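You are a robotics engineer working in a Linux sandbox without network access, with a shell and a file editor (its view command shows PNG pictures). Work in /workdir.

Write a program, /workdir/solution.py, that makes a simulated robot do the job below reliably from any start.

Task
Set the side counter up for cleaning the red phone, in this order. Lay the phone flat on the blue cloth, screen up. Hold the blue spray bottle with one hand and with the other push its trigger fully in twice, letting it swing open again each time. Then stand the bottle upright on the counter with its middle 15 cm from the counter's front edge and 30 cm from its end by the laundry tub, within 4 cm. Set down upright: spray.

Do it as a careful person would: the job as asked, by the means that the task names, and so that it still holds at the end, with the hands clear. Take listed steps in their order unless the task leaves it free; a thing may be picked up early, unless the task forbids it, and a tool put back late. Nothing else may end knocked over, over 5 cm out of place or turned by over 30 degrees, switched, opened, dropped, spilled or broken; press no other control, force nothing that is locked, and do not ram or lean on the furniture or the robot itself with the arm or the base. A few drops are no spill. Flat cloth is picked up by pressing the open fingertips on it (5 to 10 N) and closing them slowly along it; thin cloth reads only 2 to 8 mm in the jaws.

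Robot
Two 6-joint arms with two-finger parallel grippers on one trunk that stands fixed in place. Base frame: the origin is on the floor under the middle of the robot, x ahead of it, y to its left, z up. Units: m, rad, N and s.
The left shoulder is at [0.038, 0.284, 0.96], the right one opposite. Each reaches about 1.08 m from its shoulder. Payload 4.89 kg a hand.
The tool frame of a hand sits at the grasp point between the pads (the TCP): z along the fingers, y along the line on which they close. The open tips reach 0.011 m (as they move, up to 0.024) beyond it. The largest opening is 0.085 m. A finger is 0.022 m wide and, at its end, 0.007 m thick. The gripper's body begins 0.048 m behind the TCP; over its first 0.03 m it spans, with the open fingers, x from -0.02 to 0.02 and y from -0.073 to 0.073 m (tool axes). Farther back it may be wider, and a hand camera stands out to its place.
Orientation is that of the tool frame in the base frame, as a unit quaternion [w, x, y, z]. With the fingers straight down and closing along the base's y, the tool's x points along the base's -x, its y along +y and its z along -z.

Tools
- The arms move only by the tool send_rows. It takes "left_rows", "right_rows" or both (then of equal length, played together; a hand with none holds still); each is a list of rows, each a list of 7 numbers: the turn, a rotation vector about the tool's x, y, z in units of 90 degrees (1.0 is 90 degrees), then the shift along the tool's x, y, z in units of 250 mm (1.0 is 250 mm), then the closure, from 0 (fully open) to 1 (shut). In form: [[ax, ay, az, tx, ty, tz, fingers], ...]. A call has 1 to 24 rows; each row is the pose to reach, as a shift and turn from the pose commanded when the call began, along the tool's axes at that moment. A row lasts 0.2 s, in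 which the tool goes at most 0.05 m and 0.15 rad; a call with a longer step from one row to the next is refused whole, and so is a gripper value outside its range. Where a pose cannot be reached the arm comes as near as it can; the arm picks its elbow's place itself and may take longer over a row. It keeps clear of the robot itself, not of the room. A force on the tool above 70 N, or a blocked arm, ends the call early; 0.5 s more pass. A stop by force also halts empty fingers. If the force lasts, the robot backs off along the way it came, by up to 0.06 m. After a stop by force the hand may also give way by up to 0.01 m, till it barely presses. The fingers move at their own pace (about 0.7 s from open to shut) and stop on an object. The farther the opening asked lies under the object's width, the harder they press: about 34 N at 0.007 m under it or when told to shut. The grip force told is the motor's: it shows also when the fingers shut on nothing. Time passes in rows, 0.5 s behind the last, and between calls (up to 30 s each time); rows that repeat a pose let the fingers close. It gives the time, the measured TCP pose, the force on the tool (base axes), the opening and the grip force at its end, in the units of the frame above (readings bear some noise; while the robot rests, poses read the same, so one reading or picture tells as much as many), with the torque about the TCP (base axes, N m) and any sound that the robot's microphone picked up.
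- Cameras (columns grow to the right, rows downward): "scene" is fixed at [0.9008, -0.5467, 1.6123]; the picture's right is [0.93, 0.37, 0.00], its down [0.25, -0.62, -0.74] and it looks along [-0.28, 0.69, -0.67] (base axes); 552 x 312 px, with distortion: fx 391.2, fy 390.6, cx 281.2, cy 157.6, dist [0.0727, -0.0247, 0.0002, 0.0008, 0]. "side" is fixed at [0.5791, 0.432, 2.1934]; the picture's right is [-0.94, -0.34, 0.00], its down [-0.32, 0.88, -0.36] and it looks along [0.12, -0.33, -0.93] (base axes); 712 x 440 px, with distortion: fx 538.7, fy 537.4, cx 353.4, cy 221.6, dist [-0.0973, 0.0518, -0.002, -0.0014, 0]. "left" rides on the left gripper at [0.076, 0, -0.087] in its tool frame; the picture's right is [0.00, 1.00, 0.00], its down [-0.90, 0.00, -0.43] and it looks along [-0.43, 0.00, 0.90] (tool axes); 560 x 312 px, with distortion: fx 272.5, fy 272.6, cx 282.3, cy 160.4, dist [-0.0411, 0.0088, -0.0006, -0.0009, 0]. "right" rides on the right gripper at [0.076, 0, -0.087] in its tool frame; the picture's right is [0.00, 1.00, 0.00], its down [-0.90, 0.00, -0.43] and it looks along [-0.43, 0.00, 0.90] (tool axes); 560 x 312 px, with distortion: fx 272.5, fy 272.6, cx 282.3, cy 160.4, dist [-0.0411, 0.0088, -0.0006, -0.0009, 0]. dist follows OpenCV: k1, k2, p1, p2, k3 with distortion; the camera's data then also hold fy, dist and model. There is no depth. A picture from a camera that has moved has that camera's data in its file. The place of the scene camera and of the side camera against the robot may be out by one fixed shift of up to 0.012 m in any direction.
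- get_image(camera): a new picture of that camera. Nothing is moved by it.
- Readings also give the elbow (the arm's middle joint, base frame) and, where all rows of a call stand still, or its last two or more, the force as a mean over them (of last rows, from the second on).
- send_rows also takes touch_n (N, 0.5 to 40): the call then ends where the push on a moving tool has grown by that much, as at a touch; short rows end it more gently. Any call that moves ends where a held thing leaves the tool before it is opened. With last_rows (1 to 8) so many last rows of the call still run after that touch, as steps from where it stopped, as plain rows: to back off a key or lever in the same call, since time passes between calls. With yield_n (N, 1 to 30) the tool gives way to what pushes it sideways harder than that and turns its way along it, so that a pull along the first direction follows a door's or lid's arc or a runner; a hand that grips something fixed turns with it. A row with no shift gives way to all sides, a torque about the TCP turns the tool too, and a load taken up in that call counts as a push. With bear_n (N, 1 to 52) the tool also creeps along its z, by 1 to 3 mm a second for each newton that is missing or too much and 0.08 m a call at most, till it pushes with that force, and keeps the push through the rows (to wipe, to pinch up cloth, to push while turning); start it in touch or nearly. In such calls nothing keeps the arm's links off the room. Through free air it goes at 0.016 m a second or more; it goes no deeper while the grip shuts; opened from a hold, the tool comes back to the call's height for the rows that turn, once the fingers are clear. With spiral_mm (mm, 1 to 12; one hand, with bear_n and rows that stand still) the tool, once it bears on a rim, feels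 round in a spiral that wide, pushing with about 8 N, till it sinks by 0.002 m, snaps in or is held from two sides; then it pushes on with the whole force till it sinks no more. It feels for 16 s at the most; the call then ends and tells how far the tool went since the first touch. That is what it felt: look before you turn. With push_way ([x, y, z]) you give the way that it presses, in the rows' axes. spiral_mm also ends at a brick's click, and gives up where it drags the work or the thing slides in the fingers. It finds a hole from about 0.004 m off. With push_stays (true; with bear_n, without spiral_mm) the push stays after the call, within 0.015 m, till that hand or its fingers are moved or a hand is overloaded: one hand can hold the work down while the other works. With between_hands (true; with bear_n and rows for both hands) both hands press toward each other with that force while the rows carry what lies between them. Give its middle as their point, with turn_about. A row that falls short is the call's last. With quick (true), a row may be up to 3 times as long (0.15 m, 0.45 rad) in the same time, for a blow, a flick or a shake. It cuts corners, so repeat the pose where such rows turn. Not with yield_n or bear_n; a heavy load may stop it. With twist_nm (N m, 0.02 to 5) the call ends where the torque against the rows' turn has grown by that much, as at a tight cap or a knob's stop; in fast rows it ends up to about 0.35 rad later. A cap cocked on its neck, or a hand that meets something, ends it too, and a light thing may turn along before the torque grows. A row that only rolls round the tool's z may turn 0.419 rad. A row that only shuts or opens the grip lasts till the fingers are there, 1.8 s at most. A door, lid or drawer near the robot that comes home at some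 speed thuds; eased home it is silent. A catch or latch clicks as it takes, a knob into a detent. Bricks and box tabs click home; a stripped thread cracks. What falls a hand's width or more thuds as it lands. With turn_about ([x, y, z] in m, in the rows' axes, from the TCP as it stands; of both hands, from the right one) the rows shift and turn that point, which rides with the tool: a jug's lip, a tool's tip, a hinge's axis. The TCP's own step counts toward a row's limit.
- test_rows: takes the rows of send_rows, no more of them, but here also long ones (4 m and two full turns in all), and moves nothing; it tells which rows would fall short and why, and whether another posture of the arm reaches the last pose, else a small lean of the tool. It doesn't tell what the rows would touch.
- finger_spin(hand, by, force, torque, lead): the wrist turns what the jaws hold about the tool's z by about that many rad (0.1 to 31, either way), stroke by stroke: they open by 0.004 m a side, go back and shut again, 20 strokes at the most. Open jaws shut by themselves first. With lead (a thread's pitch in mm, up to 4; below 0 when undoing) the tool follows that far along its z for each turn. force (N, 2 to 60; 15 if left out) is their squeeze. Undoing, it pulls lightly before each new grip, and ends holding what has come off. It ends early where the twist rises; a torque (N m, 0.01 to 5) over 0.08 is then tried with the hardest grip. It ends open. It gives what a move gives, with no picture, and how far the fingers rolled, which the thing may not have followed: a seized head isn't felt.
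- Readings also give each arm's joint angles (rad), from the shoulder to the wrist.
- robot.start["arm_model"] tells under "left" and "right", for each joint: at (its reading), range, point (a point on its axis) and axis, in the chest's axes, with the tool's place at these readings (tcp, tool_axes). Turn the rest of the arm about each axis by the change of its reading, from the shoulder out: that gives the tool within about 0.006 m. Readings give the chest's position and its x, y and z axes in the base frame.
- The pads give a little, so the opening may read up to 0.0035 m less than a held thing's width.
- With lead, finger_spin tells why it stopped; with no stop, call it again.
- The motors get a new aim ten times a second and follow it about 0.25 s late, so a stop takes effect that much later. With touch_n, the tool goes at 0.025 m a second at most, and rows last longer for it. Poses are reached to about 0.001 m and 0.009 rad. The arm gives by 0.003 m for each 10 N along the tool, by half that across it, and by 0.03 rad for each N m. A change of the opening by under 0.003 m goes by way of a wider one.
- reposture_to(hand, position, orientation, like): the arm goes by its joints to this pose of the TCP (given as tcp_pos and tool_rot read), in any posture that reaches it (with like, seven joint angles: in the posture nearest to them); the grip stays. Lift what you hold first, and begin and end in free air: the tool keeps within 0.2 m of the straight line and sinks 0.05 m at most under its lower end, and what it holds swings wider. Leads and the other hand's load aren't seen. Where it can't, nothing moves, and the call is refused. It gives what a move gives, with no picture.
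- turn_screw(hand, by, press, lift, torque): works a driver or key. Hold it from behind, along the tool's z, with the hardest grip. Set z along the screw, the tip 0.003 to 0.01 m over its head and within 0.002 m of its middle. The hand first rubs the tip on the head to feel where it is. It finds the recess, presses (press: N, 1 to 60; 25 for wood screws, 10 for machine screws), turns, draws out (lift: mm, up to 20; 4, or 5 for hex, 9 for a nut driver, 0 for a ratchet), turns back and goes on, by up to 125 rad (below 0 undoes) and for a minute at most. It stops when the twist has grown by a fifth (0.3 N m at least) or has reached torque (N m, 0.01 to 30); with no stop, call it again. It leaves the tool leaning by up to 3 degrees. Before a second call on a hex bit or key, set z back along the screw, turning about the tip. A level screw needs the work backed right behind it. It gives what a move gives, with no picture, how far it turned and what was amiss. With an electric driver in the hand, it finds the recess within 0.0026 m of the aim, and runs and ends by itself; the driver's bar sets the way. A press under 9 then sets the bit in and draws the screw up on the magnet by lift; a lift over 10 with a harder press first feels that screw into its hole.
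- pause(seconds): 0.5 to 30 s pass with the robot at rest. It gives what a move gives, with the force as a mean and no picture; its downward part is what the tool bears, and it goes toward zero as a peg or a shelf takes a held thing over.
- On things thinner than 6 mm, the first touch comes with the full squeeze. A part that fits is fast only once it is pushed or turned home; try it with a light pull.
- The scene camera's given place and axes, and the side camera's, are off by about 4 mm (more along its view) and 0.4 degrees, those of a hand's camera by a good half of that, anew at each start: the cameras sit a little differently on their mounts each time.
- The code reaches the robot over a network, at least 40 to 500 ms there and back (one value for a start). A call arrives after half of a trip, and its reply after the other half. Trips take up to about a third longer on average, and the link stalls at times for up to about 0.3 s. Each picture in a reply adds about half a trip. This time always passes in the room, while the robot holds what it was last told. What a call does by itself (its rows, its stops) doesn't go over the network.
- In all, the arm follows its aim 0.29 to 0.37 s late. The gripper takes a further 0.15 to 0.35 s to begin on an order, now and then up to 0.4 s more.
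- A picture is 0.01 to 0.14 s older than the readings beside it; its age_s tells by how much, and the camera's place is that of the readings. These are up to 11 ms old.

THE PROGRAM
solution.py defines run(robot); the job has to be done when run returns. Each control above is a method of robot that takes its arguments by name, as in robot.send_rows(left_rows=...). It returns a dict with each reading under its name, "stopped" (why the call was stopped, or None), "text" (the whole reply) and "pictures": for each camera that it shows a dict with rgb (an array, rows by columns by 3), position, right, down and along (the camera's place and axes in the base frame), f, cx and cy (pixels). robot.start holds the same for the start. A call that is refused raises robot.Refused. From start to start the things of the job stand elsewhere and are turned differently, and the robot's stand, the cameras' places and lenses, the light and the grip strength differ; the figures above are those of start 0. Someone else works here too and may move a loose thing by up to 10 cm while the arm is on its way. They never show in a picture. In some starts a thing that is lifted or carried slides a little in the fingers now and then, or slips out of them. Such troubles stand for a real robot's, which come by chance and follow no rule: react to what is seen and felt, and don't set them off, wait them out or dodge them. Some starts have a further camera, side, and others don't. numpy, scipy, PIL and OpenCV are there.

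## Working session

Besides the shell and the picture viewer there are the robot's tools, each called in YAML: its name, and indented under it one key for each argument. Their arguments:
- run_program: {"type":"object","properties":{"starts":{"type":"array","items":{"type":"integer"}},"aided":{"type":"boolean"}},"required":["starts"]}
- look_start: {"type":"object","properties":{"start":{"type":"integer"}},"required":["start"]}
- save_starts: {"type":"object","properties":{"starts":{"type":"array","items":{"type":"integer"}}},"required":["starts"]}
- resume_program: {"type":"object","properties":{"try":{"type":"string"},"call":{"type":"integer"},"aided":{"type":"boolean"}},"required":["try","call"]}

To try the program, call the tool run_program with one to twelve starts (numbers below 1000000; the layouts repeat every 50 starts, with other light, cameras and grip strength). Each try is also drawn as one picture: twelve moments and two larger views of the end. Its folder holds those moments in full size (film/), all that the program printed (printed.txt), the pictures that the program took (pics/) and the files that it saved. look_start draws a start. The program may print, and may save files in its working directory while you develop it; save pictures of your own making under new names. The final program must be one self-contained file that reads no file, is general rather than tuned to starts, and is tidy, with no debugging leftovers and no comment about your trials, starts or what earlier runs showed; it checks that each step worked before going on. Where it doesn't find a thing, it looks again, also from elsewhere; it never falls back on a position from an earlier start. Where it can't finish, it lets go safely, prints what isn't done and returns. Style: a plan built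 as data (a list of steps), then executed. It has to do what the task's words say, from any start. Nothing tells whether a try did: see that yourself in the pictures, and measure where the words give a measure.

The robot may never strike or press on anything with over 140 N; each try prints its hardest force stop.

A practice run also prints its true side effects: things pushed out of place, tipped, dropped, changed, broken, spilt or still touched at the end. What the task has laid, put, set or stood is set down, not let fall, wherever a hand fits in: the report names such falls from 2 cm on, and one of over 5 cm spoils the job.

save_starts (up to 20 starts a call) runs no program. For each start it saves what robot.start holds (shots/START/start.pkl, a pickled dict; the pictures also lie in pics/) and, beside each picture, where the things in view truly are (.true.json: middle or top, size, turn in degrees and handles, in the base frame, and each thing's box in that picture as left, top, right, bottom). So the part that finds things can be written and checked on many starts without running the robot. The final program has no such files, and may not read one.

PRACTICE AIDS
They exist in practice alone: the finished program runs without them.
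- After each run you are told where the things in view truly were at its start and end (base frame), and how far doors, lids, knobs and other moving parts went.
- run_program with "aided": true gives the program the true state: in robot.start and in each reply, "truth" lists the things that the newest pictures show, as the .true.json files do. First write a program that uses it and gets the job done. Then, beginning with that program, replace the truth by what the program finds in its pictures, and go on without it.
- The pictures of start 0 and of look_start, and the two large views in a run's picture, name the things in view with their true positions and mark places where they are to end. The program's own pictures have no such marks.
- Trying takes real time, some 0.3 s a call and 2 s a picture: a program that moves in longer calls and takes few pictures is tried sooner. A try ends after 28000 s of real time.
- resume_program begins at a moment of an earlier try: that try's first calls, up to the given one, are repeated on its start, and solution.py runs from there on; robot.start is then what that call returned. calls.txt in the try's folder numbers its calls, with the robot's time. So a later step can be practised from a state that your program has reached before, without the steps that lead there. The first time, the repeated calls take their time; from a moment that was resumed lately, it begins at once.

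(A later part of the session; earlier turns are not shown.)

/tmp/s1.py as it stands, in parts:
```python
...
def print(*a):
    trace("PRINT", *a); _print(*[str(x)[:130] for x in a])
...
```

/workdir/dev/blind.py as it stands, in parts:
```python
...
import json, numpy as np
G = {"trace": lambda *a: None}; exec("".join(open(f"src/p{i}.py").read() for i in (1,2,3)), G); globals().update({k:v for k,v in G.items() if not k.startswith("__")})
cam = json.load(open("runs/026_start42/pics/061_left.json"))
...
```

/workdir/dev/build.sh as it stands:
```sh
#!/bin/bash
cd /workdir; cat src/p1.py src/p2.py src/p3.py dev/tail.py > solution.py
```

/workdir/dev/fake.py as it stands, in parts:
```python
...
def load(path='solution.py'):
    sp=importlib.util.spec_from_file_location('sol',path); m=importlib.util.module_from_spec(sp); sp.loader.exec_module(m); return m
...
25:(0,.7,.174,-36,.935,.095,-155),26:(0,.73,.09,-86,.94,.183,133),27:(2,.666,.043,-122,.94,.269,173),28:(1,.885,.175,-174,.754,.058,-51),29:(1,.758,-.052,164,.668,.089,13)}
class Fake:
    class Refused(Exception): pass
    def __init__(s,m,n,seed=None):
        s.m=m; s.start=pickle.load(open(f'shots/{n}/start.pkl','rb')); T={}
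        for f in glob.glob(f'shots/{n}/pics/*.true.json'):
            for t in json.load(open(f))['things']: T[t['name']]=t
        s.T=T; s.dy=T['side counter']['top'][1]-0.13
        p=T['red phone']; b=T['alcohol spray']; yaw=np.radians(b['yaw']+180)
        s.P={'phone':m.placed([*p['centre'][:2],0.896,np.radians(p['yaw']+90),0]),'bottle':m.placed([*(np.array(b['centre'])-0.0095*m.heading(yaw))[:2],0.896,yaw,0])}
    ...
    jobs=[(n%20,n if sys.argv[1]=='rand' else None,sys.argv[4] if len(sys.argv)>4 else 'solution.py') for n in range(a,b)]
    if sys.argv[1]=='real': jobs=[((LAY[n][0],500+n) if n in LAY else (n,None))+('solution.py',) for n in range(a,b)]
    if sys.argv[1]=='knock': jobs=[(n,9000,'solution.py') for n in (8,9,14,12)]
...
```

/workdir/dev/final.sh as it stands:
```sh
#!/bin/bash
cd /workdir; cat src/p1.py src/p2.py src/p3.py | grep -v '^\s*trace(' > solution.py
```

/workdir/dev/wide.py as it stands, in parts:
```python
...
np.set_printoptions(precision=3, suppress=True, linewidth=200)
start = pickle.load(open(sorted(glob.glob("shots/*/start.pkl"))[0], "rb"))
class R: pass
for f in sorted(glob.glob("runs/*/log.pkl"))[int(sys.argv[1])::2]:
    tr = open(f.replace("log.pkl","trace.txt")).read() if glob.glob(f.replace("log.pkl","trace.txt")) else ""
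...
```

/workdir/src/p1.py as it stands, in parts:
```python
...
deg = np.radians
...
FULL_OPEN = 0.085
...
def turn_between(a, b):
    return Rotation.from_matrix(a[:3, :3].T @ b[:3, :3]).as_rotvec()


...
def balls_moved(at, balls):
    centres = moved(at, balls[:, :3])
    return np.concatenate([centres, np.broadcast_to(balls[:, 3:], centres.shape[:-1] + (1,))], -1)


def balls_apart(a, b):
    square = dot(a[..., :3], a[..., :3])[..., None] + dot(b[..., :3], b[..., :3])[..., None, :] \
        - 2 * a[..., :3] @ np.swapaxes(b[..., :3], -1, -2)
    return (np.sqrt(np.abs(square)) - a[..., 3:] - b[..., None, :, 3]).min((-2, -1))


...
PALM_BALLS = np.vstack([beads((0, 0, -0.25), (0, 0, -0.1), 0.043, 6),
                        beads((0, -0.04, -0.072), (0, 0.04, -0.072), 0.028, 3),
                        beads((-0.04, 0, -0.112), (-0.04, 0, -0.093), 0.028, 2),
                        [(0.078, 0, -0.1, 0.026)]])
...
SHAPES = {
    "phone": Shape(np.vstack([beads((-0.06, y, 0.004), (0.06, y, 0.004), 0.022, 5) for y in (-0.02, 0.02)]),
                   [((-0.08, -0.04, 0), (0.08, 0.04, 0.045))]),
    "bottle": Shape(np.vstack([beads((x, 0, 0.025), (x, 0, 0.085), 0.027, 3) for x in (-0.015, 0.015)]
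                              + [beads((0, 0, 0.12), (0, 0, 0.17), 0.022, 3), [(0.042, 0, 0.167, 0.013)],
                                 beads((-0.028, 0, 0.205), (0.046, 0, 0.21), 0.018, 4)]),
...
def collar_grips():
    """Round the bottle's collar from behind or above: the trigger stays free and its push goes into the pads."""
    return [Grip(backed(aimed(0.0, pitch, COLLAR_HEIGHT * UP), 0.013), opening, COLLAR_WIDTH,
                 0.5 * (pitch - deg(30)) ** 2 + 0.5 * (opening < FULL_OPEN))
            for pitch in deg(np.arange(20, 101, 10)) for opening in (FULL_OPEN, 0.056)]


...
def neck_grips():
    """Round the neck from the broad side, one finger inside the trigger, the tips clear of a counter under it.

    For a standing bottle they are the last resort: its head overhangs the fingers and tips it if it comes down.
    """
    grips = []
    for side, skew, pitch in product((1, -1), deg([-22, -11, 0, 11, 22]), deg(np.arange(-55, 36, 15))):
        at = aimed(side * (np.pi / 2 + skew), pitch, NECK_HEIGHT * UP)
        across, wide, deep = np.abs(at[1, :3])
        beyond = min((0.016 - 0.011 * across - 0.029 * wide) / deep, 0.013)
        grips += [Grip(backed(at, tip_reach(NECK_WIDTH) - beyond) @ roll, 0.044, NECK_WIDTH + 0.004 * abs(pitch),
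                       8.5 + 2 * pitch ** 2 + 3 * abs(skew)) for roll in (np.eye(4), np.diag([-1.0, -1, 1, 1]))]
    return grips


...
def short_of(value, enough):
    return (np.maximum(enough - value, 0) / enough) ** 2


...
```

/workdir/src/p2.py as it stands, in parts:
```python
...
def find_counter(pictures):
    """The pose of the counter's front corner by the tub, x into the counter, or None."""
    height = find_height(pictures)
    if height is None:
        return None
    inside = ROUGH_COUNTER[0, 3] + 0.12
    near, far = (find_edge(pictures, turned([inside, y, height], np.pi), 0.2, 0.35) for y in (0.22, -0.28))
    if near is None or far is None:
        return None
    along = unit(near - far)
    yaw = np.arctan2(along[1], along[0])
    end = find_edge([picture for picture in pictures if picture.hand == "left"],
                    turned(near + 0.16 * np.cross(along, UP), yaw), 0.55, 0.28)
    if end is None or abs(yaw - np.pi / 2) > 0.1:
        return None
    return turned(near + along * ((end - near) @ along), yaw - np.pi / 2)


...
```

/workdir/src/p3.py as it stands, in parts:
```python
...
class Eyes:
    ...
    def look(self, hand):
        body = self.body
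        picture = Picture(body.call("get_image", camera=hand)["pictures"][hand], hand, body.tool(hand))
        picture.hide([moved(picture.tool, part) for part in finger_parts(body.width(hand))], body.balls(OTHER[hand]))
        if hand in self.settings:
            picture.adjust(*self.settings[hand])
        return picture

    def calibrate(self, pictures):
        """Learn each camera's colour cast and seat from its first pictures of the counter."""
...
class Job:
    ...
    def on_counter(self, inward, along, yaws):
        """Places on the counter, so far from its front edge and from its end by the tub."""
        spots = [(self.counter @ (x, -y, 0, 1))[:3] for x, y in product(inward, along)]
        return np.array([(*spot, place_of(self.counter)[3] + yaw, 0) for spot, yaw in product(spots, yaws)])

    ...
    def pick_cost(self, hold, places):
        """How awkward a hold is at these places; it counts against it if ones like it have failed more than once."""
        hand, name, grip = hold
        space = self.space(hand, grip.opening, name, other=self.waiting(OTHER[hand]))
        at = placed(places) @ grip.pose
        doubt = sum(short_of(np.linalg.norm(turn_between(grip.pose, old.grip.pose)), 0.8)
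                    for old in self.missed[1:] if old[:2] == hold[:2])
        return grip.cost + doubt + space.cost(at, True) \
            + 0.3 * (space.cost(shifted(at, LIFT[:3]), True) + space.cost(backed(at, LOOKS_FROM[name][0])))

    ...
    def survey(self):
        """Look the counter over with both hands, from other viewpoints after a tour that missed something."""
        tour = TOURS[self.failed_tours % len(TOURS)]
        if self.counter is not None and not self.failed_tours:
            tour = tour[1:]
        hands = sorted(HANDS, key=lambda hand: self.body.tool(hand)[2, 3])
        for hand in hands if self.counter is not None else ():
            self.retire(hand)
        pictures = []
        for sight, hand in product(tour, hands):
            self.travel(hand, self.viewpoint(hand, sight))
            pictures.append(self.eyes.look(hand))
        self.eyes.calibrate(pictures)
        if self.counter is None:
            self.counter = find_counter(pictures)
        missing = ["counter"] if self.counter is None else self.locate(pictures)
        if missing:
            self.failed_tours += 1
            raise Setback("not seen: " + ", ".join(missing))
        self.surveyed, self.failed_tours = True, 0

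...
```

```bash
cd /workdir; export OMP_NUM_THREADS=1 OPENBLAS_NUM_THREADS=1; dev/build.sh; cp solution.py /tmp/old_dev.py; python - <<'EOF'
p='src/p1.py'; s=open(p).read()
def rep(a,b):
    global s
    assert a in s, a
    s=s.replace(a,b)
rep("for pitch in deg(np.arange(20, 101, 10)) for opening in (FULL_OPEN, 0.056)]","for pitch in deg(np.arange(20, 91, 10)) for opening in (FULL_OPEN, 0.056)]")
rep("deg([-22, -11, 0, 11, 22]), deg(np.arange(-55, 36, 15))):","deg([-22, -11, 0, 11, 22]), deg(np.arange(-40, 36, 15))):")
rep("""for roll in (np.eye(4), np.diag([-1.0, -1, 1, 1]))]
    return grips
""","""for roll in (np.eye(4), np.diag([-1.0, -1, 1, 1]))]
    return [grip for grip in grips if balls_apart(balls_moved(grip.pose, PALM_BALLS), SHAPES["bottle"].balls) > 0]
""")
open(p,'w').write(s)
p='src/p3.py'; s=open(p).read()
rep("doubt = sum(short_of(np.linalg.norm(turn_between(grip.pose, old.grip.pose)), 0.8)\n                    for old","doubt = sum(3 * short_of(np.linalg.norm(turn_between(grip.pose, old.grip.pose)), 0.8)\n                    for old")
open(p,'w').write(s)
EOF
dev/build.sh; cp solution.py /tmp/new_dev.py; cp dev/solution_025.py solution.py
timeout 280 python dev/fake.py rand 1000 1024 /tmp/old_dev.py > /tmp/o.txt; timeout 280 python dev/fake.py rand 1000 1024 /tmp/new_dev.py > /tmp/n.txt; wc -l /tmp/o.txt /tmp/n.txt; grep -c "Not done" /tmp/o.txt /tmp/n.txt; diff <(cut -d' ' -f2,4- /tmp/o.txt | sed 's/ph \[[^]]*\]//' | cut -c1-260) <(cut -d' ' -f2,4- /tmp/n.txt | sed 's/ph \[[^]]*\]//' | cut -c1-260)
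```

```text
  24 /tmp/o.txt
  24 /tmp/n.txt
  48 total
/tmp/o.txt:0
/tmp/n.txt:0
```

```bash
cd /workdir; export OMP_NUM_THREADS=1 OPENBLAS_NUM_THREADS=1; python - <<'EOF'
p='dev/fake.py'; s=open(p).read()
# shots: 0 -> shift 0, 1 -> ?, 2 -> ?
import json,glob
for n in (0,1,2):
    for f in glob.glob(f'shots/{n}/pics/*.true.json'):
        t=[t for t in json.load(open(f))['things'] if t['name']=='side counter']
        if t: print(n,t[0]['top']); break
EOF
```

```text
0 [0.78, 0.13, 0.896]
1 [0.78, 0.13, 0.896]
2 [0.78, 0.18, 0.896]
```

```bash
cd /workdir; export OMP_NUM_THREADS=1 OPENBLAS_NUM_THREADS=1; python - <<'EOF'
import json,glob
by={}
for n in range(20):
    for f in glob.glob(f'shots/{n}/pics/*.true.json'):
        t=[t for t in json.load(open(f))['things'] if t['name']=='side counter']
        if t: by.setdefault(round(t[0]['top'][1],2),n); break
print(by)
L={30:(.18,.779,.172,2,.904,.108,166),31:(.13,.738,.206,-140,.903,.133,77),32:(.13,.72,.102,20,.91,.109,113),33:(.13,.673,.203,-52,.87,.014,156),34:(.08,.833,.163,-177,.755,-.021,-5),
35:(.08,.751,.122,21,.89,.162,-162),36:(.18,.915,.27,102,.945,.077,172),37:(.18,.794,.034,-104,.877,.251,105),38:(.08,.932,-.052,-44,.915,.193,-69),39:(.08,.748,-.074,111,.838,.176,45),
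40:(.18,.692,.26,74,.849,.16,-12),41:(.18,.797,.321,101,.984,.062,90),42:(.13,.784,.017,120,.828,.209,35),43:(.18,.66,.143,-132,.823,.175,149),44:(.13,.657,.139,149,.857,-.016,58),
45:(.13,.903,.191,-81,.733,.009,33),46:(.08,.883,-.085,16,.861,.114,165),47:(.18,.863,.159,18,.988,.062,90),48:(.18,.75,.265,83,.723,.056,130),49:(.08,.809,.068,148,.927,-.098,97)}
s=open('dev/fake.py').read()
s=s.replace("class Fake:","LAY.update(%r)\nclass Fake:"%{k:(by[v[0]],)+v[1:] for k,v in L.items()},1)
s=s.replace("+('solution.py',) for n in range(a,b)]","+(sys.argv[4] if len(sys.argv)>4 else 'solution.py',) for n in range(a,b)]")
open('dev/fake.py','w').write(s)
EOF
timeout 560 python dev/fake.py real 0 50 /tmp/new_dev.py > /tmp/n.txt; sed -E 's/ph \[[^]]*\] bo \[[^]]*\]//; s/\| .*[0-9] (\[|$)/\1/; s/.:phone73 p[0-9]+ h-?[0-9]+/P/g; s/>[-0-9.,]+//g; s/  +/ /g' /tmp/n.txt | cut -c1-150
```

```text
{0.13: 0, 0.18: 2, 0.08: 11}
0 None 23s r:bottle33 p40 h0 P r:bottle33 p40 h-0 
1 None 9s P r:bottle33 p30 h0 
2 None 9s P l:bottle33 p40 h-0 
3 None 28s l:bottle33 p30 h0 P l:bottle33 p30 h-0 
4 None 16s P l:bottle24 p35 h180 r:bottle33 p40 h0 
5 None 20s P l:bottle28 p20 h90 l:bottle33 p50 h-0 
6 None 9s P r:bottle33 p30 h0 
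7 None 18s P l:bottle24 p35 h180 r:bottle33 p40 h0 
8 None 10s P r:bottle33 p40 h0 
9 None 11s P r:bottle33 p30 h0 
10 None 11s P l:bottle33 p40 h0 
11 None 10s P l:bottle33 p30 h0 
12 None 10s P l:bottle33 p30 h0 
13 None 17s P l:bottle24 p35 h180 r:bottle33 p40 h0 
14 None 9s P l:bottle33 p50 h0 
15 None 27s l:bottle33 p40 h-0 P l:bottle33 p50 h0 
16 None 9s P l:bottle33 p50 h-0 
17 None 23s l:bottle33 p50 h0 P l:bottle33 p50 h-0 
18 None 14s P r:bottle24 p35 h180 l:bottle33 p40 h-0 
19 None 14s P r:bottle24 p20 h167 l:bottle33 p50 h0 
2 520 17s P l:bottle24 p50 h180 r:bottle33 p40 h-0 
1 521 26s r:bottle33 p30 h0 P r:bottle33 p30 h0 
0 522 16s P r:bottle24 p35 h180 l:bottle33 p40 h-0 
0 523 10s P r:bottle33 p30 h-0 
0 524 16s P l:bottle24 p50 h180 r:bottle33 p40 h0 
0 525 9s P r:bottle33 p30 h0 
0 526 8s P l:bottle33 p50 h0 
2 527 9s P l:bottle33 p40 h0 
1 528 61s l:bottle24 p50 h180 r:bottle33 p40 h-0 P r:bottle33 p40 h0 
1 529 7s P l:bottle33 p90 h-0 
2 530 7s P l:bottle33 p30 h0 
0 531 15s P r:bottle24 p20 h180 l:bottle33 p50 h0 
0 532 10s P l:bottle33 p50 h0 
0 533 9s P l:bottle33 p30 h0 
11 534 52s l:bottle24 p50 h180 r:bottle33 p40 h0 P r:bottle33 p40 h0 
11 535 11s P r:bottle33 p20 h0 
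2 536 8s P l:bottle33 p30 h-0 
2 537 8s P l:bottle33 p50 h-0 
11 538 17s P l:bottle24 p35 h180 r:bottle33 p40 h-0 
11 539 15s P r:bottle24 p35 h180 l:bottle33 p50 h-0 
2 540 16s P l:bottle24 p50 h180 r:bottle33 p40 h-0 
2 541 15s P l:bottle28 p20 h90 l:bottle33 p50 h0 
0 542 15s P r:bottle24 p35 h-180 l:bottle33 p50 h-0 
2 543 7s P l:bottle33 p30 h0 
0 544 13s P r:bottle24 p35 h-180 l:bottle33 p40 h0 
0 545 48s r:bottle24 p50 h180 l:bottle33 p40 h-0 P l:bottle33 p30 h-0 
11 546 16s l:bottle33 p50 h0 P l:bottle33 p50 h0 
2 547 18s P l:bottle28 p20 h90 l:bottle33 p50 h0 
2 548 38s l:bottle33 p30 h-0 P l:bottle33 p30 h0 
11 549 15s P r:bottle24 p35 h154 l:bottle33 p40 h-0 
```

```bash
cd /workdir; dev/build.sh; python -m py_compile solution.py && echo ok
```

```text
ok
```

run_program:
  starts: [79,42]
  aided: true

```text
start 79: the program ran to its end; ended at 233 s after 154 calls; force stops 0; side effects: none; picture: runs/027_start79/film.png
truly, at the start (base frame, m): red phone middle [0.758, -0.052, 0.9], turned 164.0 degrees; screen cloth middle [0.722, -0.216, 0.897]; alcohol spray middle [0.668, 0.089, 1.008], turned 13.0 degrees; alcohol spray trigger middle [0.638, 0.082, 1.076], turned to -0.0 degrees (shut 0.0, open 20.0); side counter top [0.78, 0.08, 0.896], turned 0.0 degrees; antistatic brush middle [0.7, -0.47, 0.903], turned 20.0 degrees; measuring jug middle [0.815, 0.37, 0.968], turned 90.0 degrees
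truly, at the end (base frame, m): red phone middle [0.722, -0.214, 0.901], turned 171.0 degrees; screen cloth middle [0.722, -0.216, 0.896]; alcohol spray middle [0.754, 0.157, 1.008], turned 103.0 degrees; alcohol spray trigger middle [0.761, 0.127, 1.076], turned to -0.0 degrees (shut 0.0, open 20.0); side counter top [0.78, 0.08, 0.896], turned 0.0 degrees
truly, parts that move: alcohol spray trigger turns from 0 (shut) to 20 (open) degrees: -0 at the start, -0 to 20 on the way, -0 at the end; supply cupboard drawer slides from 0 (shut) to 475 (open) mm: 0 at the start, 0 to 0 on the way, 0 at the end; third right parts cabinet drawer slides from 0 (shut) to 125 (open) mm: 0 at the start, 0 to 0 on the way, 0 at the end; bottom right parts cabinet drawer slides from 0 (shut) to 125 (open) mm: 0 at the start, 0 to 0 on the way, 0 at the end; third third parts cabinet drawer slides from 0 (shut) to 125 (open) mm: 0 at the start, 0 to 0 on the way, 0 at the end; second right parts cabinet drawer slides from 0 (shut) to 125 (open) mm: 0 at the start, 0 to 0 on the way, 0 at the end; bottom third parts cabinet drawer slides from 0 (shut) to 125 (open) mm: 0 at the start, 0 to 0 on the way, 0 at the end; second third parts cabinet drawer slides from 0 (shut) to 125 (open) mm: 0 at the start, 0 to 0 on the way, 0 at the end
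The job is done.

start 42: the program ran to its end; ended at 294 s after 193 calls; force stops 0; side effects: none; picture: runs/027_start42/film.png
truly, at the start (base frame, m): red phone middle [0.784, 0.017, 0.9], turned 120.0 degrees; screen cloth middle [0.722, -0.166, 0.897]; alcohol spray middle [0.828, 0.209, 1.008], turned 35.0 degrees; alcohol spray trigger middle [0.803, 0.192, 1.076], turned to -0.0 degrees (shut 0.0, open 20.0); side counter top [0.78, 0.13, 0.896], turned 0.0 degrees; measuring jug middle [0.72, 0.42, 0.968], turned 90.0 degrees
truly, at the end (base frame, m): red phone middle [0.72, -0.165, 0.901], turned 126.0 degrees; screen cloth middle [0.722, -0.166, 0.896]; alcohol spray middle [0.752, 0.206, 1.008], turned 118.0 degrees; alcohol spray trigger middle [0.767, 0.179, 1.076], turned to -0.0 degrees (shut 0.0, open 20.0); side counter top [0.78, 0.13, 0.896], turned 0.0 degrees
truly, parts that move: alcohol spray trigger turns from 0 (shut) to 20 (open) degrees: -0 at the start, -0 to 20 on the way, -0 at the end; supply cupboard drawer slides from 0 (shut) to 475 (open) mm: 0 at the start, 0 to 0 on the way, 0 at the end; third right parts cabinet drawer slides from 0 (shut) to 125 (open) mm: 0 at the start, 0 to 0 on the way, 0 at the end; third third parts cabinet drawer slides from 0 (shut) to 125 (open) mm: 0 at the start, 0 to 0 on the way, 0 at the end; bottom right parts cabinet drawer slides from 0 (shut) to 125 (open) mm: 0 at the start, 0 to 0 on the way, 0 at the end; bottom third parts cabinet drawer slides from 0 (shut) to 125 (open) mm: 0 at the start, 0 to 0 on the way, 0 at the end; second right parts cabinet drawer slides from 0 (shut) to 125 (open) mm: 0 at the start, 0 to 0 on the way, 0 at the end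; second third parts cabinet drawer slides from 0 (shut) to 125 (open) mm: 0 at the start, 0 to 0 on the way, 0 at the end
The job is done.
```

```bash
cd /workdir; grep -B1 "CLOSE bottle" runs/027_start79/trace.txt | grep -v '^--' | cut -c1-170; grep -h -E "TRIGGER" runs/027_start79/trace.txt runs/027_start42/trace.txt; grep -h -B1 SIGHT runs/027_start79/trace.txt | grep -v '^--' | cut -c1-170; for s in 31 33 36 41 46; do echo $s; cat runs/02[56]_start$s/printed.txt | cut -c1-110; done
```

```text
87.3 #16 Q ('bottle', 0.61, 0.91, 972, 379)
87.3 #16 CLOSE bottle [ 0.674  0.091  0.894 -2.919  0.   ] | T [ 0.677  0.091  0.896 -2.915  0.   ]
89.1 #17 Q ('bottle', 0.81, 0.92, 1483, 244)
89.1 #17 CLOSE bottle [ 0.673  0.09   0.894 -2.915  0.   ] | T [ 0.677  0.091  0.896 -2.915  0.   ]
90.7 #18 Q ('bottle', 0.87, -0.43, 1989, 287)
90.7 #18 CLOSE bottle [ 0.673  0.09   0.894 -2.917  0.   ] | T [ 0.677  0.091  0.896 -2.915  0.   ]
93.5 #19 Q ('bottle', 0.87, 0.0, 3180, 0)
93.5 #19 CLOSE bottle [ 0.672  0.09   0.894 -2.917  0.   ] | T [ 0.677  0.091  0.896 -2.915  0.   ]
95.3 #20 Q ('bottle', 0.87, 0.0, 4379, 0)
95.3 #20 CLOSE bottle [ 0.673  0.09   0.895 -2.92   0.   ] | T [ 0.677  0.091  0.896 -2.915  0.   ]
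156.8 #23 TRIGGER 20.0
190.2 #25 TRIGGER 20.0
215.5 #34 TRIGGER 20.0
250.7 #36 TRIGGER 20.0
122.6 #21 Q ('bottle', 0.98, 0.94, 5672, 3189)
122.6 #21 SIGHT [ 0.719  0.086  0.929 -1.307  0.001] tilt 0.5 | T [ 0.721  0.086  0.927 -1.309 -0.   ]
125.3 #22 Q ('bottle', 0.99, 0.97, 14363, 4851)
125.3 #22 SIGHT [ 0.719  0.087  0.929 -1.287  0.001] tilt 1.0 | T [ 0.722  0.086  0.927 -1.309 -0.   ]
160.6 #24 Q ('bottle', 0.99, 0.98, 14309, 4764)
160.6 #24 SIGHT [ 0.72   0.086  0.929 -1.267  0.002] tilt 0.3 | T [ 0.722  0.086  0.927 -1.309 -0.   ]
194.0 #26 Q ('bottle', 0.99, 0.98, 14233, 4690)
194.0 #26 SIGHT [ 0.72   0.086  0.93  -1.262  0.003] tilt 0.3 | T [ 0.722  0.086  0.927 -1.309 -0.   ]
209.5 #28 Q ('bottle', 0.94, 0.83, 5778, 552)
209.5 #28 SIGHT [ 0.75   0.169  0.925 -1.34  -0.005] tilt 0.8 | T [ 0.753  0.168  0.923 -1.344 -0.   ]
31
lay the phone on the cloth: stopped in row 7 (left hand): the held thing left the tool; the commanded pose is 
hold the bottle: stopped in row 7 (left hand): the force on the tool changed by as much as was asked; the comm
The job is done.
33
lay the phone on the cloth: stopped in row 9 (right hand): the held thing left the tool; the commanded pose is
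The job is done.
36
lay the phone on the cloth: the phone is not where it was
lay the phone on the cloth: stopped in row 7 (left hand): the held thing left the tool; the commanded pose is 
The job is done.
41
hold the bottle: stopped in row 5 (left hand): the force on the tool changed by as much as was asked; the comm
The job is done.
46
lay the phone on the cloth: lifting the phone stopped in row 14 (right hand): the held thing left the tool; th
The job is done.
```

```bash
cd /workdir; export OMP_NUM_THREADS=1 OPENBLAS_NUM_THREADS=1; cat > dev/reach.py <<'EOF'
import sys, glob, pickle, re, numpy as np
src = "".join(open(f"src/p{i}.py").read() for i in (1,2,3))
def load(s):
    G = {"trace": lambda *a: None}; exec(s, G); return G
a = "np.pi), 0.2, 0.35)"; assert a in src
Gs = [load(src), load(src.replace(a, "np.pi), 0.28, 0.35)"))]
np.set_printoptions(precision=3, suppress=True, linewidth=200)
start = pickle.load(open(sorted(glob.glob("shots/*/start.pkl"))[0], "rb"))
class R: pass
for f in sorted(glob.glob("runs/*/log.pkl"))[int(sys.argv[1])::2]:
    L = pickle.load(open(f,"rb")); G = Gs[0]
    first = [i for i,e in enumerate(L[:6]) if e["tag"]=="survey"]
    if len(first) < 6: continue
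    r = R(); r.start = start; body = G["Body"](r); eyes = G["Eyes"](body)
    def look(i):
        e = L[i]; body.now.update(e["st"]); body.call = lambda *a, **k: {"pictures": {e["cam"]: e["pic"]}}
        return eyes.look(e["cam"])
    P = [look(i) for i in first]; eyes.calibrate(P)
    C = [g["find_counter"](P) for g in Gs]
    C = [None if c is None else G["place_of"](c)[:4] for c in C]
    same = C[0] is not None and C[1] is not None and np.abs(C[0]-C[1]).max() < 0.002
    print(f.split("/")[1], "same" if same else f"DIFF {C}", flush=True)
EOF
(python dev/reach.py 0 > /tmp/w0.txt 2>&1 & python dev/reach.py 1 > /tmp/w1.txt 2>&1; wait); cat /tmp/w0.txt /tmp/w1.txt | grep -c same; cat /tmp/w0.txt /tmp/w1.txt | grep -v same
```

```text
54
```

```bash
cd /workdir; sed -i 's/np.pi), 0.2, 0.35) for y in/np.pi), 0.28, 0.35) for y in/' src/p2.py; dev/final.sh; python -m py_compile solution.py && echo compiled; awk 'length>120' solution.py | wc -l; grep -n -E "trace|pickle|truth" solution.py; diff dev/solution_025.py solution.py; cp solution.py dev/solution_028.py; md5sum solution.py
```

```text
compiled
0
269c269
<             for pitch in deg(np.arange(20, 101, 10)) for opening in (FULL_OPEN, 0.056)]
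---
>             for pitch in deg(np.arange(20, 91, 10)) for opening in (FULL_OPEN, 0.056)]
286c286
<     for side, skew, pitch in product((1, -1), deg([-22, -11, 0, 11, 22]), deg(np.arange(-55, 36, 15))):
---
>     for side, skew, pitch in product((1, -1), deg([-22, -11, 0, 11, 22]), deg(np.arange(-40, 36, 15))):
292c292
<     return grips
---
>     return [grip for grip in grips if balls_apart(balls_moved(grip.pose, PALM_BALLS), SHAPES["bottle"].balls) > 0]
726c726
<     near, far = (find_edge(pictures, turned([inside, y, height], np.pi), 0.2, 0.35) for y in (0.22, -0.28))
---
>     near, far = (find_edge(pictures, turned([inside, y, height], np.pi), 0.28, 0.35) for y in (0.22, -0.28))
968c968
<         doubt = sum(short_of(np.linalg.norm(turn_between(grip.pose, old.grip.pose)), 0.8)
---
>         doubt = sum(3 * short_of(np.linalg.norm(turn_between(grip.pose, old.grip.pose)), 0.8)
a3e6826453e36b82d6e34830ab156c3b  solution.py
```

run_program:
  starts: [1003,1005,1015,1019,1028,1034,1037,1041,1042,1047]

```text
start 1003: the program ran to its end; ended at 417 s after 223 calls; force stops 0; side effects: none; picture: runs/028_start1003/film.png
truly, at the start (base frame, m): red phone middle [0.817, 0.191, 0.9], turned -136.0 degrees; screen cloth middle [0.722, -0.166, 0.897]; alcohol spray middle [0.729, -0.032, 1.008], turned 66.0 degrees; alcohol spray trigger middle [0.716, -0.06, 1.076], turned to -0.0 degrees (shut 0.0, open 20.0); side counter top [0.78, 0.13, 0.896], turned 0.0 degrees
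truly, at the end (base frame, m): red phone middle [0.722, -0.164, 0.901], turned -144.0 degrees; screen cloth middle [0.722, -0.166, 0.896]; alcohol spray middle [0.753, 0.206, 1.008], turned 148.0 degrees; alcohol spray trigger middle [0.779, 0.19, 1.076], turned to -0.0 degrees (shut 0.0, open 20.0); side counter top [0.78, 0.13, 0.896], turned 0.0 degrees
truly, parts that move: alcohol spray trigger turns from 0 (shut) to 20 (open) degrees: -0 at the start, -0 to 20 on the way, -0 at the end; top third parts cabinet drawer slides from 0 (shut) to 125 (open) mm: 0 at the start, 0 to 0 on the way, 0 at the end; second third parts cabinet drawer slides from 0 (shut) to 125 (open) mm: 0 at the start, 0 to 0 on the way, 0 at the end; top second parts cabinet drawer slides from 0 (shut) to 125 (open) mm: 0 at the start, 0 to 0 on the way, 0 at the end; second second parts cabinet drawer slides from 0 (shut) to 125 (open) mm: 0 at the start, 0 to 0 on the way, 0 at the end; top right parts cabinet drawer slides from 0 (shut) to 125 (open) mm: 0 at the start, 0 to 0 on the way, 0 at the end; second right parts cabinet drawer slides from 0 (shut) to 125 (open) mm: 0 at the start, 0 to 0 on the way, 0 at the end; third third parts cabinet drawer slides from 0 (shut) to 125 (open) mm: 0 at the start, 0 to 0 on the way, 0 at the end
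lay the phone on the cloth: the phone is not where it was
The job is done.

start 1005: the program ran to its end; ended at 346 s after 195 calls; force stops 0; side effects: none; picture: runs/028_start1005/film.png
truly, at the start (base frame, m): red phone middle [0.886, 0.116, 0.9], turned 90.0 degrees; screen cloth middle [0.722, -0.166, 0.897]; alcohol spray middle [0.99, 0.012, 1.008], turned 90.0 degrees; alcohol spray trigger middle [0.99, -0.019, 1.076], turned to -0.0 degrees (shut 0.0, open 20.0); side counter top [0.78, 0.13, 0.896], turned 0.0 degrees; antistatic brush middle [0.7, -0.42, 0.903], turned 20.0 degrees
truly, at the end (base frame, m): red phone middle [0.719, -0.167, 0.901], turned 81.0 degrees; screen cloth middle [0.722, -0.166, 0.896]; alcohol spray middle [0.752, 0.208, 1.008], turned 133.0 degrees; alcohol spray trigger middle [0.773, 0.186, 1.076], turned to -0.0 degrees (shut 0.0, open 20.0); side counter top [0.78, 0.13, 0.896], turned 0.0 degrees
truly, parts that move: alcohol spray trigger turns from 0 (shut) to 20 (open) degrees: -0 at the start, -0 to 20 on the way, -0 at the end; third third parts cabinet drawer slides from 0 (shut) to 125 (open) mm: 0 at the start, 0 to 0 on the way, 0 at the end; third second parts cabinet drawer slides from 0 (shut) to 125 (open) mm: 0 at the start, 0 to 0 on the way, 0 at the end; bottom third parts cabinet drawer slides from 0 (shut) to 125 (open) mm: 0 at the start, 0 to 0 on the way, 0 at the end; supply cupboard drawer slides from 0 (shut) to 475 (open) mm: 0 at the start, 0 to 0 on the way, 0 at the end; bottom second parts cabinet drawer slides from 0 (shut) to 125 (open) mm: 0 at the start, 0 to 0 on the way, 0 at the end; second third parts cabinet drawer slides from 0 (shut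) to 125 (open) mm: 0 at the start, 0 to 0 on the way, 0 at the end; second second parts cabinet drawer slides from 0 (shut) to 125 (open) mm: 0 at the start, 0 to 0 on the way, 0 at the end
The job is done.

start 1015: the program ran to its end; ended at 537 s after 293 calls; force stops 0; side effects: none; picture: runs/028_start1015/film.png
truly, at the start (base frame, m): red phone middle [0.681, 0.154, 0.9], turned 22.0 degrees; screen cloth middle [0.722, -0.166, 0.897]; alcohol spray middle [0.645, -0.042, 1.008], turned 158.0 degrees; alcohol spray trigger middle [0.673, -0.053, 1.076], turned to -0.0 degrees (shut 0.0, open 20.0); side counter top [0.78, 0.13, 0.896], turned 0.0 degrees; measuring jug middle [0.734, 0.42, 0.968], turned 90.0 degrees; antistatic brush middle [0.7, -0.42, 0.903], turned 20.0 degrees
truly, at the end (base frame, m): red phone middle [0.719, -0.165, 0.901], turned 21.0 degrees; screen cloth middle [0.722, -0.166, 0.896]; alcohol spray middle [0.756, 0.205, 1.008], turned 131.0 degrees; alcohol spray trigger middle [0.776, 0.182, 1.076], turned to -0.0 degrees (shut 0.0, open 20.0); side counter top [0.78, 0.13, 0.896], turned 0.0 degrees
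truly, parts that move: alcohol spray trigger turns from 0 (shut) to 20 (open) degrees: -0 at the start, -0 to 20 on the way, -0 at the end; top stock unit drawer slides from 0 (shut) to 475 (open) mm: 0 at the start, 0 to 0 on the way, 0 at the end; second right parts cabinet drawer slides from 0 (shut) to 125 (open) mm: 0 at the start, 0 to 0 on the way, 0 at the end; top right parts cabinet drawer slides from 0 (shut) to 125 (open) mm: 0 at the start, 0 to 0 on the way, 0 at the end; second third parts cabinet drawer slides from 0 (shut) to 125 (open) mm: 0 at the start, 0 to 0 on the way, 0 at the end; top third parts cabinet drawer slides from 0 (shut) to 125 (open) mm: 0 at the start, 0 to 0 on the way, 0 at the end; third right parts cabinet drawer slides from 0 (shut) to 125 (open) mm: 0 at the start, 0 to 0 on the way, 0 at the end; third third parts cabinet drawer slides from 0 (shut) to 125 (open) mm: 0 at the start, 0 to 0 on the way, 0 at the end
lay the phone on the cloth: the phone is not where it was
lay the phone on the cloth: stopped in row 5 (right hand): the held thing left the tool; the commanded pose is now the measured one
lay the phone on the cloth: stopped in row 7 (right hand): the held thing left the tool; the commanded pose is now the measured one
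lay the phone on the cloth: lifting the phone stopped in row 15 (right hand): the held thing left the tool; the commanded pose is now the measured one
The job is done.

start 1019: the program ran to its end; ended at 335 s after 194 calls; force stops 0; side effects: none; picture: runs/028_start1019/film.png
truly, at the start (base frame, m): red phone middle [0.909, -0.024, 0.9], turned -163.0 degrees; screen cloth middle [0.722, -0.216, 0.897]; alcohol spray middle [0.895, 0.199, 1.008], turned 71.0 degrees; alcohol spray trigger middle [0.885, 0.17, 1.076], turned to -0.0 degrees (shut 0.0, open 20.0); side counter top [0.78, 0.08, 0.896], turned 0.0 degrees; measuring jug middle [0.805, 0.37, 0.968], turned 90.0 degrees
truly, at the end (base frame, m): red phone middle [0.723, -0.217, 0.901], turned -159.0 degrees; screen cloth middle [0.722, -0.216, 0.896]; alcohol spray middle [0.754, 0.158, 1.008], turned 118.0 degrees; alcohol spray trigger middle [0.768, 0.131, 1.076], turned to -0.0 degrees (shut 0.0, open 20.0); side counter top [0.78, 0.08, 0.896], turned 0.0 degrees
truly, parts that move: alcohol spray trigger turns from 0 (shut) to 20 (open) degrees: -0 at the start, -0 to 20 on the way, -0 at the end; third third parts cabinet drawer slides from 0 (shut) to 125 (open) mm: 0 at the start, 0 to 0 on the way, 0 at the end; bottom third parts cabinet drawer slides from 0 (shut) to 125 (open) mm: 0 at the start, 0 to 0 on the way, 0 at the end; second third parts cabinet drawer slides from 0 (shut) to 125 (open) mm: 0 at the start, 0 to 0 on the way, 0 at the end; third right parts cabinet drawer slides from 0 (shut) to 125 (open) mm: 0 at the start, 0 to 0 on the way, 0 at the end; bottom right parts cabinet drawer slides from 0 (shut) to 125 (open) mm: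 0 at the start, 0 to 0 on the way, 0 at the end; third second parts cabinet drawer slides from 0 (shut) to 125 (open) mm: 0 at the start, 0 to 0 on the way, 0 at the end; second right parts cabinet drawer slides from 0 (shut) to 125 (open) mm: 0 at the start, 0 to 0 on the way, 0 at the end
The job is done.

start 1028: the program ran to its end; ended at 493 s after 228 calls; force stops 0; side effects: none; picture: runs/028_start1028/film.png
truly, at the start (base frame, m): red phone middle [0.885, 0.175, 0.9], turned -174.0 degrees; screen cloth middle [0.722, -0.216, 0.897]; alcohol spray middle [0.754, 0.058, 1.008], turned -51.0 degrees; alcohol spray trigger middle [0.734, 0.081, 1.076], turned to -0.0 degrees (shut 0.0, open 20.0); side counter top [0.78, 0.08, 0.896], turned 0.0 degrees; measuring jug middle [0.812, 0.37, 0.968], turned 90.0 degrees; antistatic brush middle [0.7, -0.47, 0.903], turned 20.0 degrees
truly, at the end (base frame, m): red phone middle [0.719, -0.216, 0.901], turned -159.0 degrees; screen cloth middle [0.722, -0.216, 0.896]; alcohol spray middle [0.75, 0.163, 1.008], turned -119.0 degrees; alcohol spray trigger middle [0.765, 0.19, 1.076], turned to -0.0 degrees (shut 0.0, open 20.0); side counter top [0.78, 0.08, 0.896], turned 0.0 degrees
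truly, parts that move: alcohol spray trigger turns from 0 (shut) to 20 (open) degrees: -0 at the start, -0 to 20 on the way, -0 at the end; top second parts cabinet drawer slides from 0 (shut) to 125 (open) mm: 0 at the start, 0 to 0 on the way, 0 at the end; top left parts cabinet drawer slides from 0 (shut) to 125 (open) mm: 0 at the start, 0 to 0 on the way, 0 at the end; top third parts cabinet drawer slides from 0 (shut) to 125 (open) mm: 0 at the start, 0 to 0 on the way, 0 at the end; second second parts cabinet drawer slides from 0 (shut) to 125 (open) mm: 0 at the start, 0 to 0 on the way, 0 at the end; second left parts cabinet drawer slides from 0 (shut) to 125 (open) mm: 0 at the start, 0 to 0 on the way, 0 at the end; second third parts cabinet drawer slides from 0 (shut) to 125 (open) mm: 0 at the start, 0 to 0 on the way, 0 at the end; top right parts cabinet drawer slides from 0 (shut) to 125 (open) mm: 0 at the start, 0 to 0 on the way, 0 at the end
The job is done.

start 1034: the program ran to its end; ended at 501 s after 253 calls; force stops 0; side effects: none; picture: runs/028_start1034/film.png
truly, at the start (base frame, m): red phone middle [0.833, 0.163, 0.9], turned -177.0 degrees; screen cloth middle [0.722, -0.216, 0.897]; alcohol spray middle [0.755, -0.021, 1.008], turned -5.0 degrees; alcohol spray trigger middle [0.724, -0.018, 1.076], turned to -0.0 degrees (shut 0.0, open 20.0); side counter top [0.78, 0.08, 0.896], turned 0.0 degrees; measuring jug middle [0.892, 0.37, 0.968], turned 90.0 degrees
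truly, at the end (base frame, m): red phone middle [0.721, -0.213, 0.901], turned -174.0 degrees; screen cloth middle [0.722, -0.216, 0.896]; alcohol spray middle [0.754, 0.161, 1.008], turned -115.0 degrees; alcohol spray trigger middle [0.767, 0.189, 1.076], turned to -0.0 degrees (shut 0.0, open 20.0); side counter top [0.78, 0.08, 0.896], turned 0.0 degrees
truly, parts that move: alcohol spray trigger turns from 0 (shut) to 20 (open) degrees: -0 at the start, -0 to 20 on the way, -0 at the end; top third parts cabinet drawer slides from 0 (shut) to 125 (open) mm: 0 at the start, 0 to 0 on the way, 0 at the end; top right parts cabinet drawer slides from 0 (shut) to 125 (open) mm: 0 at the start, 0 to 0 on the way, 0 at the end; second third parts cabinet drawer slides from 0 (shut) to 125 (open) mm: 0 at the start, 0 to 0 on the way, 0 at the end; second right parts cabinet drawer slides from 0 (shut) to 125 (open) mm: 0 at the start, 0 to 0 on the way, 0 at the end; top second parts cabinet drawer slides from 0 (shut) to 125 (open) mm: 0 at the start, 0 to 0 on the way, 0 at the end; second second parts cabinet drawer slides from 0 (shut) to 125 (open) mm: 0 at the start, 0 to 0 on the way, 0 at the end; third third parts cabinet drawer slides from 0 (shut) to 125 (open) mm: 0 at the start, 0 to 0 on the way, 0 at the end
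lay the phone on the cloth: the phone is not where it was
The job is done.

start 1037: the program ran to its end; ended at 283 s after 153 calls; force stops 0; side effects: none; picture: runs/028_start1037/film.png
truly, at the start (base frame, m): red phone middle [0.744, 0.034, 0.9], turned -104.0 degrees; screen cloth middle [0.672, -0.116, 0.897]; alcohol spray middle [0.827, 0.251, 1.008], turned 105.0 degrees; alcohol spray trigger middle [0.835, 0.221, 1.076], turned to -0.0 degrees (shut 0.0, open 20.0); side counter top [0.73, 0.18, 0.896], turned 0.0 degrees; antistatic brush middle [0.65, -0.37, 0.903], turned 20.0 degrees; measuring jug middle [0.794, 0.47, 0.968], turned 90.0 degrees
truly, at the end (base frame, m): red phone middle [0.672, -0.118, 0.901], turned -98.0 degrees; screen cloth middle [0.672, -0.116, 0.896]; alcohol spray middle [0.702, 0.256, 1.008], turned 101.0 degrees; alcohol spray trigger middle [0.708, 0.226, 1.076], turned to -0.0 degrees (shut 0.0, open 20.0); side counter top [0.73, 0.18, 0.896], turned 0.0 degrees
truly, parts that move: alcohol spray trigger turns from 0 (shut) to 20 (open) degrees: -0 at the start, -0 to 20 on the way, -0 at the end; third right parts cabinet drawer slides from 0 (shut) to 125 (open) mm: 0 at the start, 0 to 0 on the way, 0 at the end; bottom right parts cabinet drawer slides from 0 (shut) to 125 (open) mm: 0 at the start, 0 to 0 on the way, 0 at the end; second right parts cabinet drawer slides from 0 (shut) to 125 (open) mm: 0 at the start, 0 to 0 on the way, 0 at the end; third third parts cabinet drawer slides from 0 (shut) to 125 (open) mm: 0 at the start, 0 to 0 on the way, 0 at the end; bottom third parts cabinet drawer slides from 0 (shut) to 125 (open) mm: 0 at the start, 0 to 0 on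 the way, 0 at the end; second third parts cabinet drawer slides from 0 (shut) to 125 (open) mm: 0 at the start, 0 to 0 on the way, 0 at the end; supply cupboard drawer slides from 0 (shut) to 475 (open) mm: 0 at the start, 0 to 0 on the way, 0 at the end
The job is done.

start 1041: the program ran to its end; ended at 428 s after 194 calls; force stops 0; side effects: none; picture: runs/028_start1041/film.png
truly, at the start (base frame, m): red phone middle [0.797, 0.321, 0.9], turned 101.0 degrees; screen cloth middle [0.722, -0.116, 0.897]; alcohol spray middle [0.984, 0.062, 1.008], turned 90.0 degrees; alcohol spray trigger middle [0.984, 0.031, 1.076], turned to -0.0 degrees (shut 0.0, open 20.0); side counter top [0.78, 0.18, 0.896], turned 0.0 degrees; antistatic brush middle [0.7, -0.37, 0.903], turned 20.0 degrees; measuring jug middle [0.924, 0.47, 0.968], turned 90.0 degrees
truly, at the end (base frame, m): red phone middle [0.72, -0.116, 0.901], turned 96.0 degrees; screen cloth middle [0.722, -0.116, 0.897]; alcohol spray middle [0.753, 0.262, 1.008], turned 132.0 degrees; alcohol spray trigger middle [0.773, 0.239, 1.076], turned to -0.0 degrees (shut 0.0, open 20.0); side counter top [0.78, 0.18, 0.896], turned 0.0 degrees
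truly, parts that move: alcohol spray trigger turns from 0 (shut) to 20 (open) degrees: -0 at the start, -0 to 20 on the way, -0 at the end; supply cupboard drawer slides from 0 (shut) to 475 (open) mm: 0 at the start, 0 to 0 on the way, 0 at the end; third left parts cabinet drawer slides from 0 (shut) to 125 (open) mm: 0 at the start, 0 to 0 on the way, 0 at the end; bottom left parts cabinet drawer slides from 0 (shut) to 125 (open) mm: 0 at the start, 0 to 0 on the way, 0 at the end; second left parts cabinet drawer slides from 0 (shut) to 125 (open) mm: 0 at the start, 0 to 0 on the way, 0 at the end; third second parts cabinet drawer slides from 0 (shut) to 125 (open) mm: 0 at the start, 0 to 0 on the way, 0 at the end; bottom second parts cabinet drawer slides from 0 (shut) to 125 (open) mm: 0 at the start, 0 to 0 on the way, 0 at the end; second second parts cabinet drawer slides from 0 (shut) to 125 (open) mm: 0 at the start, 0 to 0 on the way, 0 at the end
The job is done.

start 1042: the program ran to its end; ended at 418 s after 214 calls; force stops 0; side effects: none; picture: runs/028_start1042/film.png
truly, at the start (base frame, m): red phone middle [0.784, 0.017, 0.9], turned 120.0 degrees; screen cloth middle [0.722, -0.166, 0.897]; alcohol spray middle [0.828, 0.209, 1.008], turned 35.0 degrees; alcohol spray trigger middle [0.803, 0.192, 1.076], turned to -0.0 degrees (shut 0.0, open 20.0); side counter top [0.78, 0.13, 0.896], turned 0.0 degrees; antistatic brush middle [0.7, -0.42, 0.903], turned 20.0 degrees
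truly, at the end (base frame, m): red phone middle [0.719, -0.167, 0.901], turned 141.0 degrees; screen cloth middle [0.722, -0.166, 0.896]; alcohol spray middle [0.752, 0.204, 1.008], turned 118.0 degrees; alcohol spray trigger middle [0.766, 0.177, 1.076], turned to -0.0 degrees (shut 0.0, open 20.0); side counter top [0.78, 0.13, 0.896], turned 0.0 degrees
truly, parts that move: alcohol spray trigger turns from 0 (shut) to 20 (open) degrees: -0 at the start, -0 to 20 on the way, -0 at the end; supply cupboard drawer slides from 0 (shut) to 475 (open) mm: 0 at the start, 0 to 0 on the way, 0 at the end; third right parts cabinet drawer slides from 0 (shut) to 125 (open) mm: 0 at the start, 0 to 0 on the way, 0 at the end; third third parts cabinet drawer slides from 0 (shut) to 125 (open) mm: 0 at the start, 0 to 0 on the way, 0 at the end; second right parts cabinet drawer slides from 0 (shut) to 125 (open) mm: 0 at the start, 0 to 0 on the way, 0 at the end; bottom right parts cabinet drawer slides from 0 (shut) to 125 (open) mm: 0 at the start, 0 to 0 on the way, 0 at the end; second third parts cabinet drawer slides from 0 (shut) to 125 (open) mm: 0 at the start, 0 to 0 on the way, 0 at the end; bottom third parts cabinet drawer slides from 0 (shut) to 125 (open) mm: 0 at the start, 0 to 0 on the way, 0 at the end
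lay the phone on the cloth: the phone is not where it was
The job is done.

start 1047: the program ran to its end; ended at 359 s after 202 calls; force stops 0; side effects: none; picture: runs/028_start1047/film.png
truly, at the start (base frame, m): red phone middle [0.863, 0.159, 0.9], turned 18.0 degrees; screen cloth middle [0.722, -0.116, 0.897]; alcohol spray middle [0.988, 0.062, 1.008], turned 90.0 degrees; alcohol spray trigger middle [0.988, 0.031, 1.076], turned to -0.0 degrees (shut 0.0, open 20.0); side counter top [0.78, 0.18, 0.896], turned 0.0 degrees; antistatic brush middle [0.7, -0.37, 0.903], turned 20.0 degrees
truly, at the end (base frame, m): red phone middle [0.723, -0.117, 0.901], turned 22.0 degrees; screen cloth middle [0.722, -0.116, 0.896]; alcohol spray middle [0.75, 0.255, 1.008], turned 132.0 degrees; alcohol spray trigger middle [0.771, 0.232, 1.076], turned to -0.0 degrees (shut 0.0, open 20.0); side counter top [0.78, 0.18, 0.896], turned 0.0 degrees
truly, parts that move: alcohol spray trigger turns from 0 (shut) to 20 (open) degrees: -0 at the start, -0 to 20 on the way, -0 at the end; supply cupboard drawer slides from 0 (shut) to 475 (open) mm: 0 at the start, 0 to 0 on the way, 0 at the end; third third parts cabinet drawer slides from 0 (shut) to 125 (open) mm: 0 at the start, 0 to 0 on the way, 0 at the end; third second parts cabinet drawer slides from 0 (shut) to 125 (open) mm: 0 at the start, 0 to 0 on the way, 0 at the end; bottom third parts cabinet drawer slides from 0 (shut) to 125 (open) mm: 0 at the start, 0 to 0 on the way, 0 at the end; bottom second parts cabinet drawer slides from 0 (shut) to 125 (open) mm: 0 at the start, 0 to 0 on the way, 0 at the end; second third parts cabinet drawer slides from 0 (shut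) to 125 (open) mm: 0 at the start, 0 to 0 on the way, 0 at the end; second second parts cabinet drawer slides from 0 (shut) to 125 (open) mm: 0 at the start, 0 to 0 on the way, 0 at the end
The job is done.
```

```bash
cd /workdir; python - <<'EOF'
import numpy as np, json, glob, cv2
R={1003:((.78,.13),(.722,-.164),(.722,-.166),(.753,.206)),1005:((.78,.13),(.719,-.167),(.722,-.166),(.752,.208)),1015:((.78,.13),(.719,-.165),(.722,-.166),(.756,.205)),
1019:((.78,.08),(.723,-.217),(.722,-.216),(.754,.158)),1028:((.78,.08),(.719,-.216),(.722,-.216),(.75,.163)),1034:((.78,.08),(.721,-.213),(.722,-.216),(.754,.161)),
1037:((.73,.18),(.672,-.118),(.672,-.116),(.702,.256)),1041:((.78,.18),(.72,-.116),(.722,-.116),(.753,.262)),1042:((.78,.13),(.719,-.167),(.722,-.166),(.752,.204)),1047:((.78,.18),(.723,-.117),(.722,-.116),(.75,.255))}
for s,(c,p,cl,b) in R.items():
    print(s,"bottle off goal mm",round(1000*np.linalg.norm(np.array(c)+(-0.03,0.08)-b)),"phone off cloth middle mm",round(1000*np.linalg.norm(np.subtract(p,cl))))
ims=[]
for s in R:
    f=sorted(glob.glob(f'runs/028_start{s}/pics/*_right.png'))[-2]; im=cv2.imread(f); cv2.putText(im,str(s),(5,20),0,0.7,(0,0,255),2); ims.append(cv2.resize(im,(420,234)))
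ims+=[ims[0]*0]*2
cv2.imwrite('/tmp/ends.png',np.vstack([np.hstack(ims[i:i+3]) for i in (0,3,6,9)]))
EOF
grep get_image runs/028_start1015/calls.txt | awk '{printf "%s:%s ", $1, $2}'
```

```text
1003 bottle off goal mm 5 phone off cloth middle mm 2
1005 bottle off goal mm 3 phone off cloth middle mm 3
1015 bottle off goal mm 8 phone off cloth middle mm 3
1019 bottle off goal mm 4 phone off cloth middle mm 1
1028 bottle off goal mm 3 phone off cloth middle mm 3
1034 bottle off goal mm 4 phone off cloth middle mm 3
1037 bottle off goal mm 4 phone off cloth middle mm 2
1041 bottle off goal mm 4 phone off cloth middle mm 2
1042 bottle off goal mm 6 phone off cloth middle mm 3
1047 bottle off goal mm 5 phone off cloth middle mm 1
2:2.1 4:3.9 6:5.8 8:7.8 10:10.1 12:12.3 14:46.0 16:47.9 19:50.8 21:53.1 23:55.5 35:83.5 36:83.7 44:101.1 46:103.4 48:105.6 50:107.9 52:119.8 54:121.7 58:126.4 59:126.6 62:137.3 64:139.6 66:142.7 68:145.0 70:157.1 73:159.8 76:162.6 80:167.8 90:188.4 91:188.6 94:198.2 96:200.6 98:202.9 100:205.2 102:217.8 105:220.6 107:222.5 111:227.8 120:246.8 121:247.0 124:257.6 126:259.9 128:263.0 130:265.3 132:277.1 134:279.0 136:280.8 140:286.3 147:300.2 148:300.4 151:310.4 153:312.7 155:315.1 157:317.3 159:328.9 162:331.7 164:333.6 168:338.9 177:359.3 178:359.5 185:374.9 187:377.3 189:379.6 191:382.1 193:391.4 195:393.2 197:395.3 199:397.2 201:399.5 212:422.6 214:425.9 242:459.8 270:493.7 278:513.3 279:513.5 287:529.9 289:532.2 291:534.6 293:536.9 
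```

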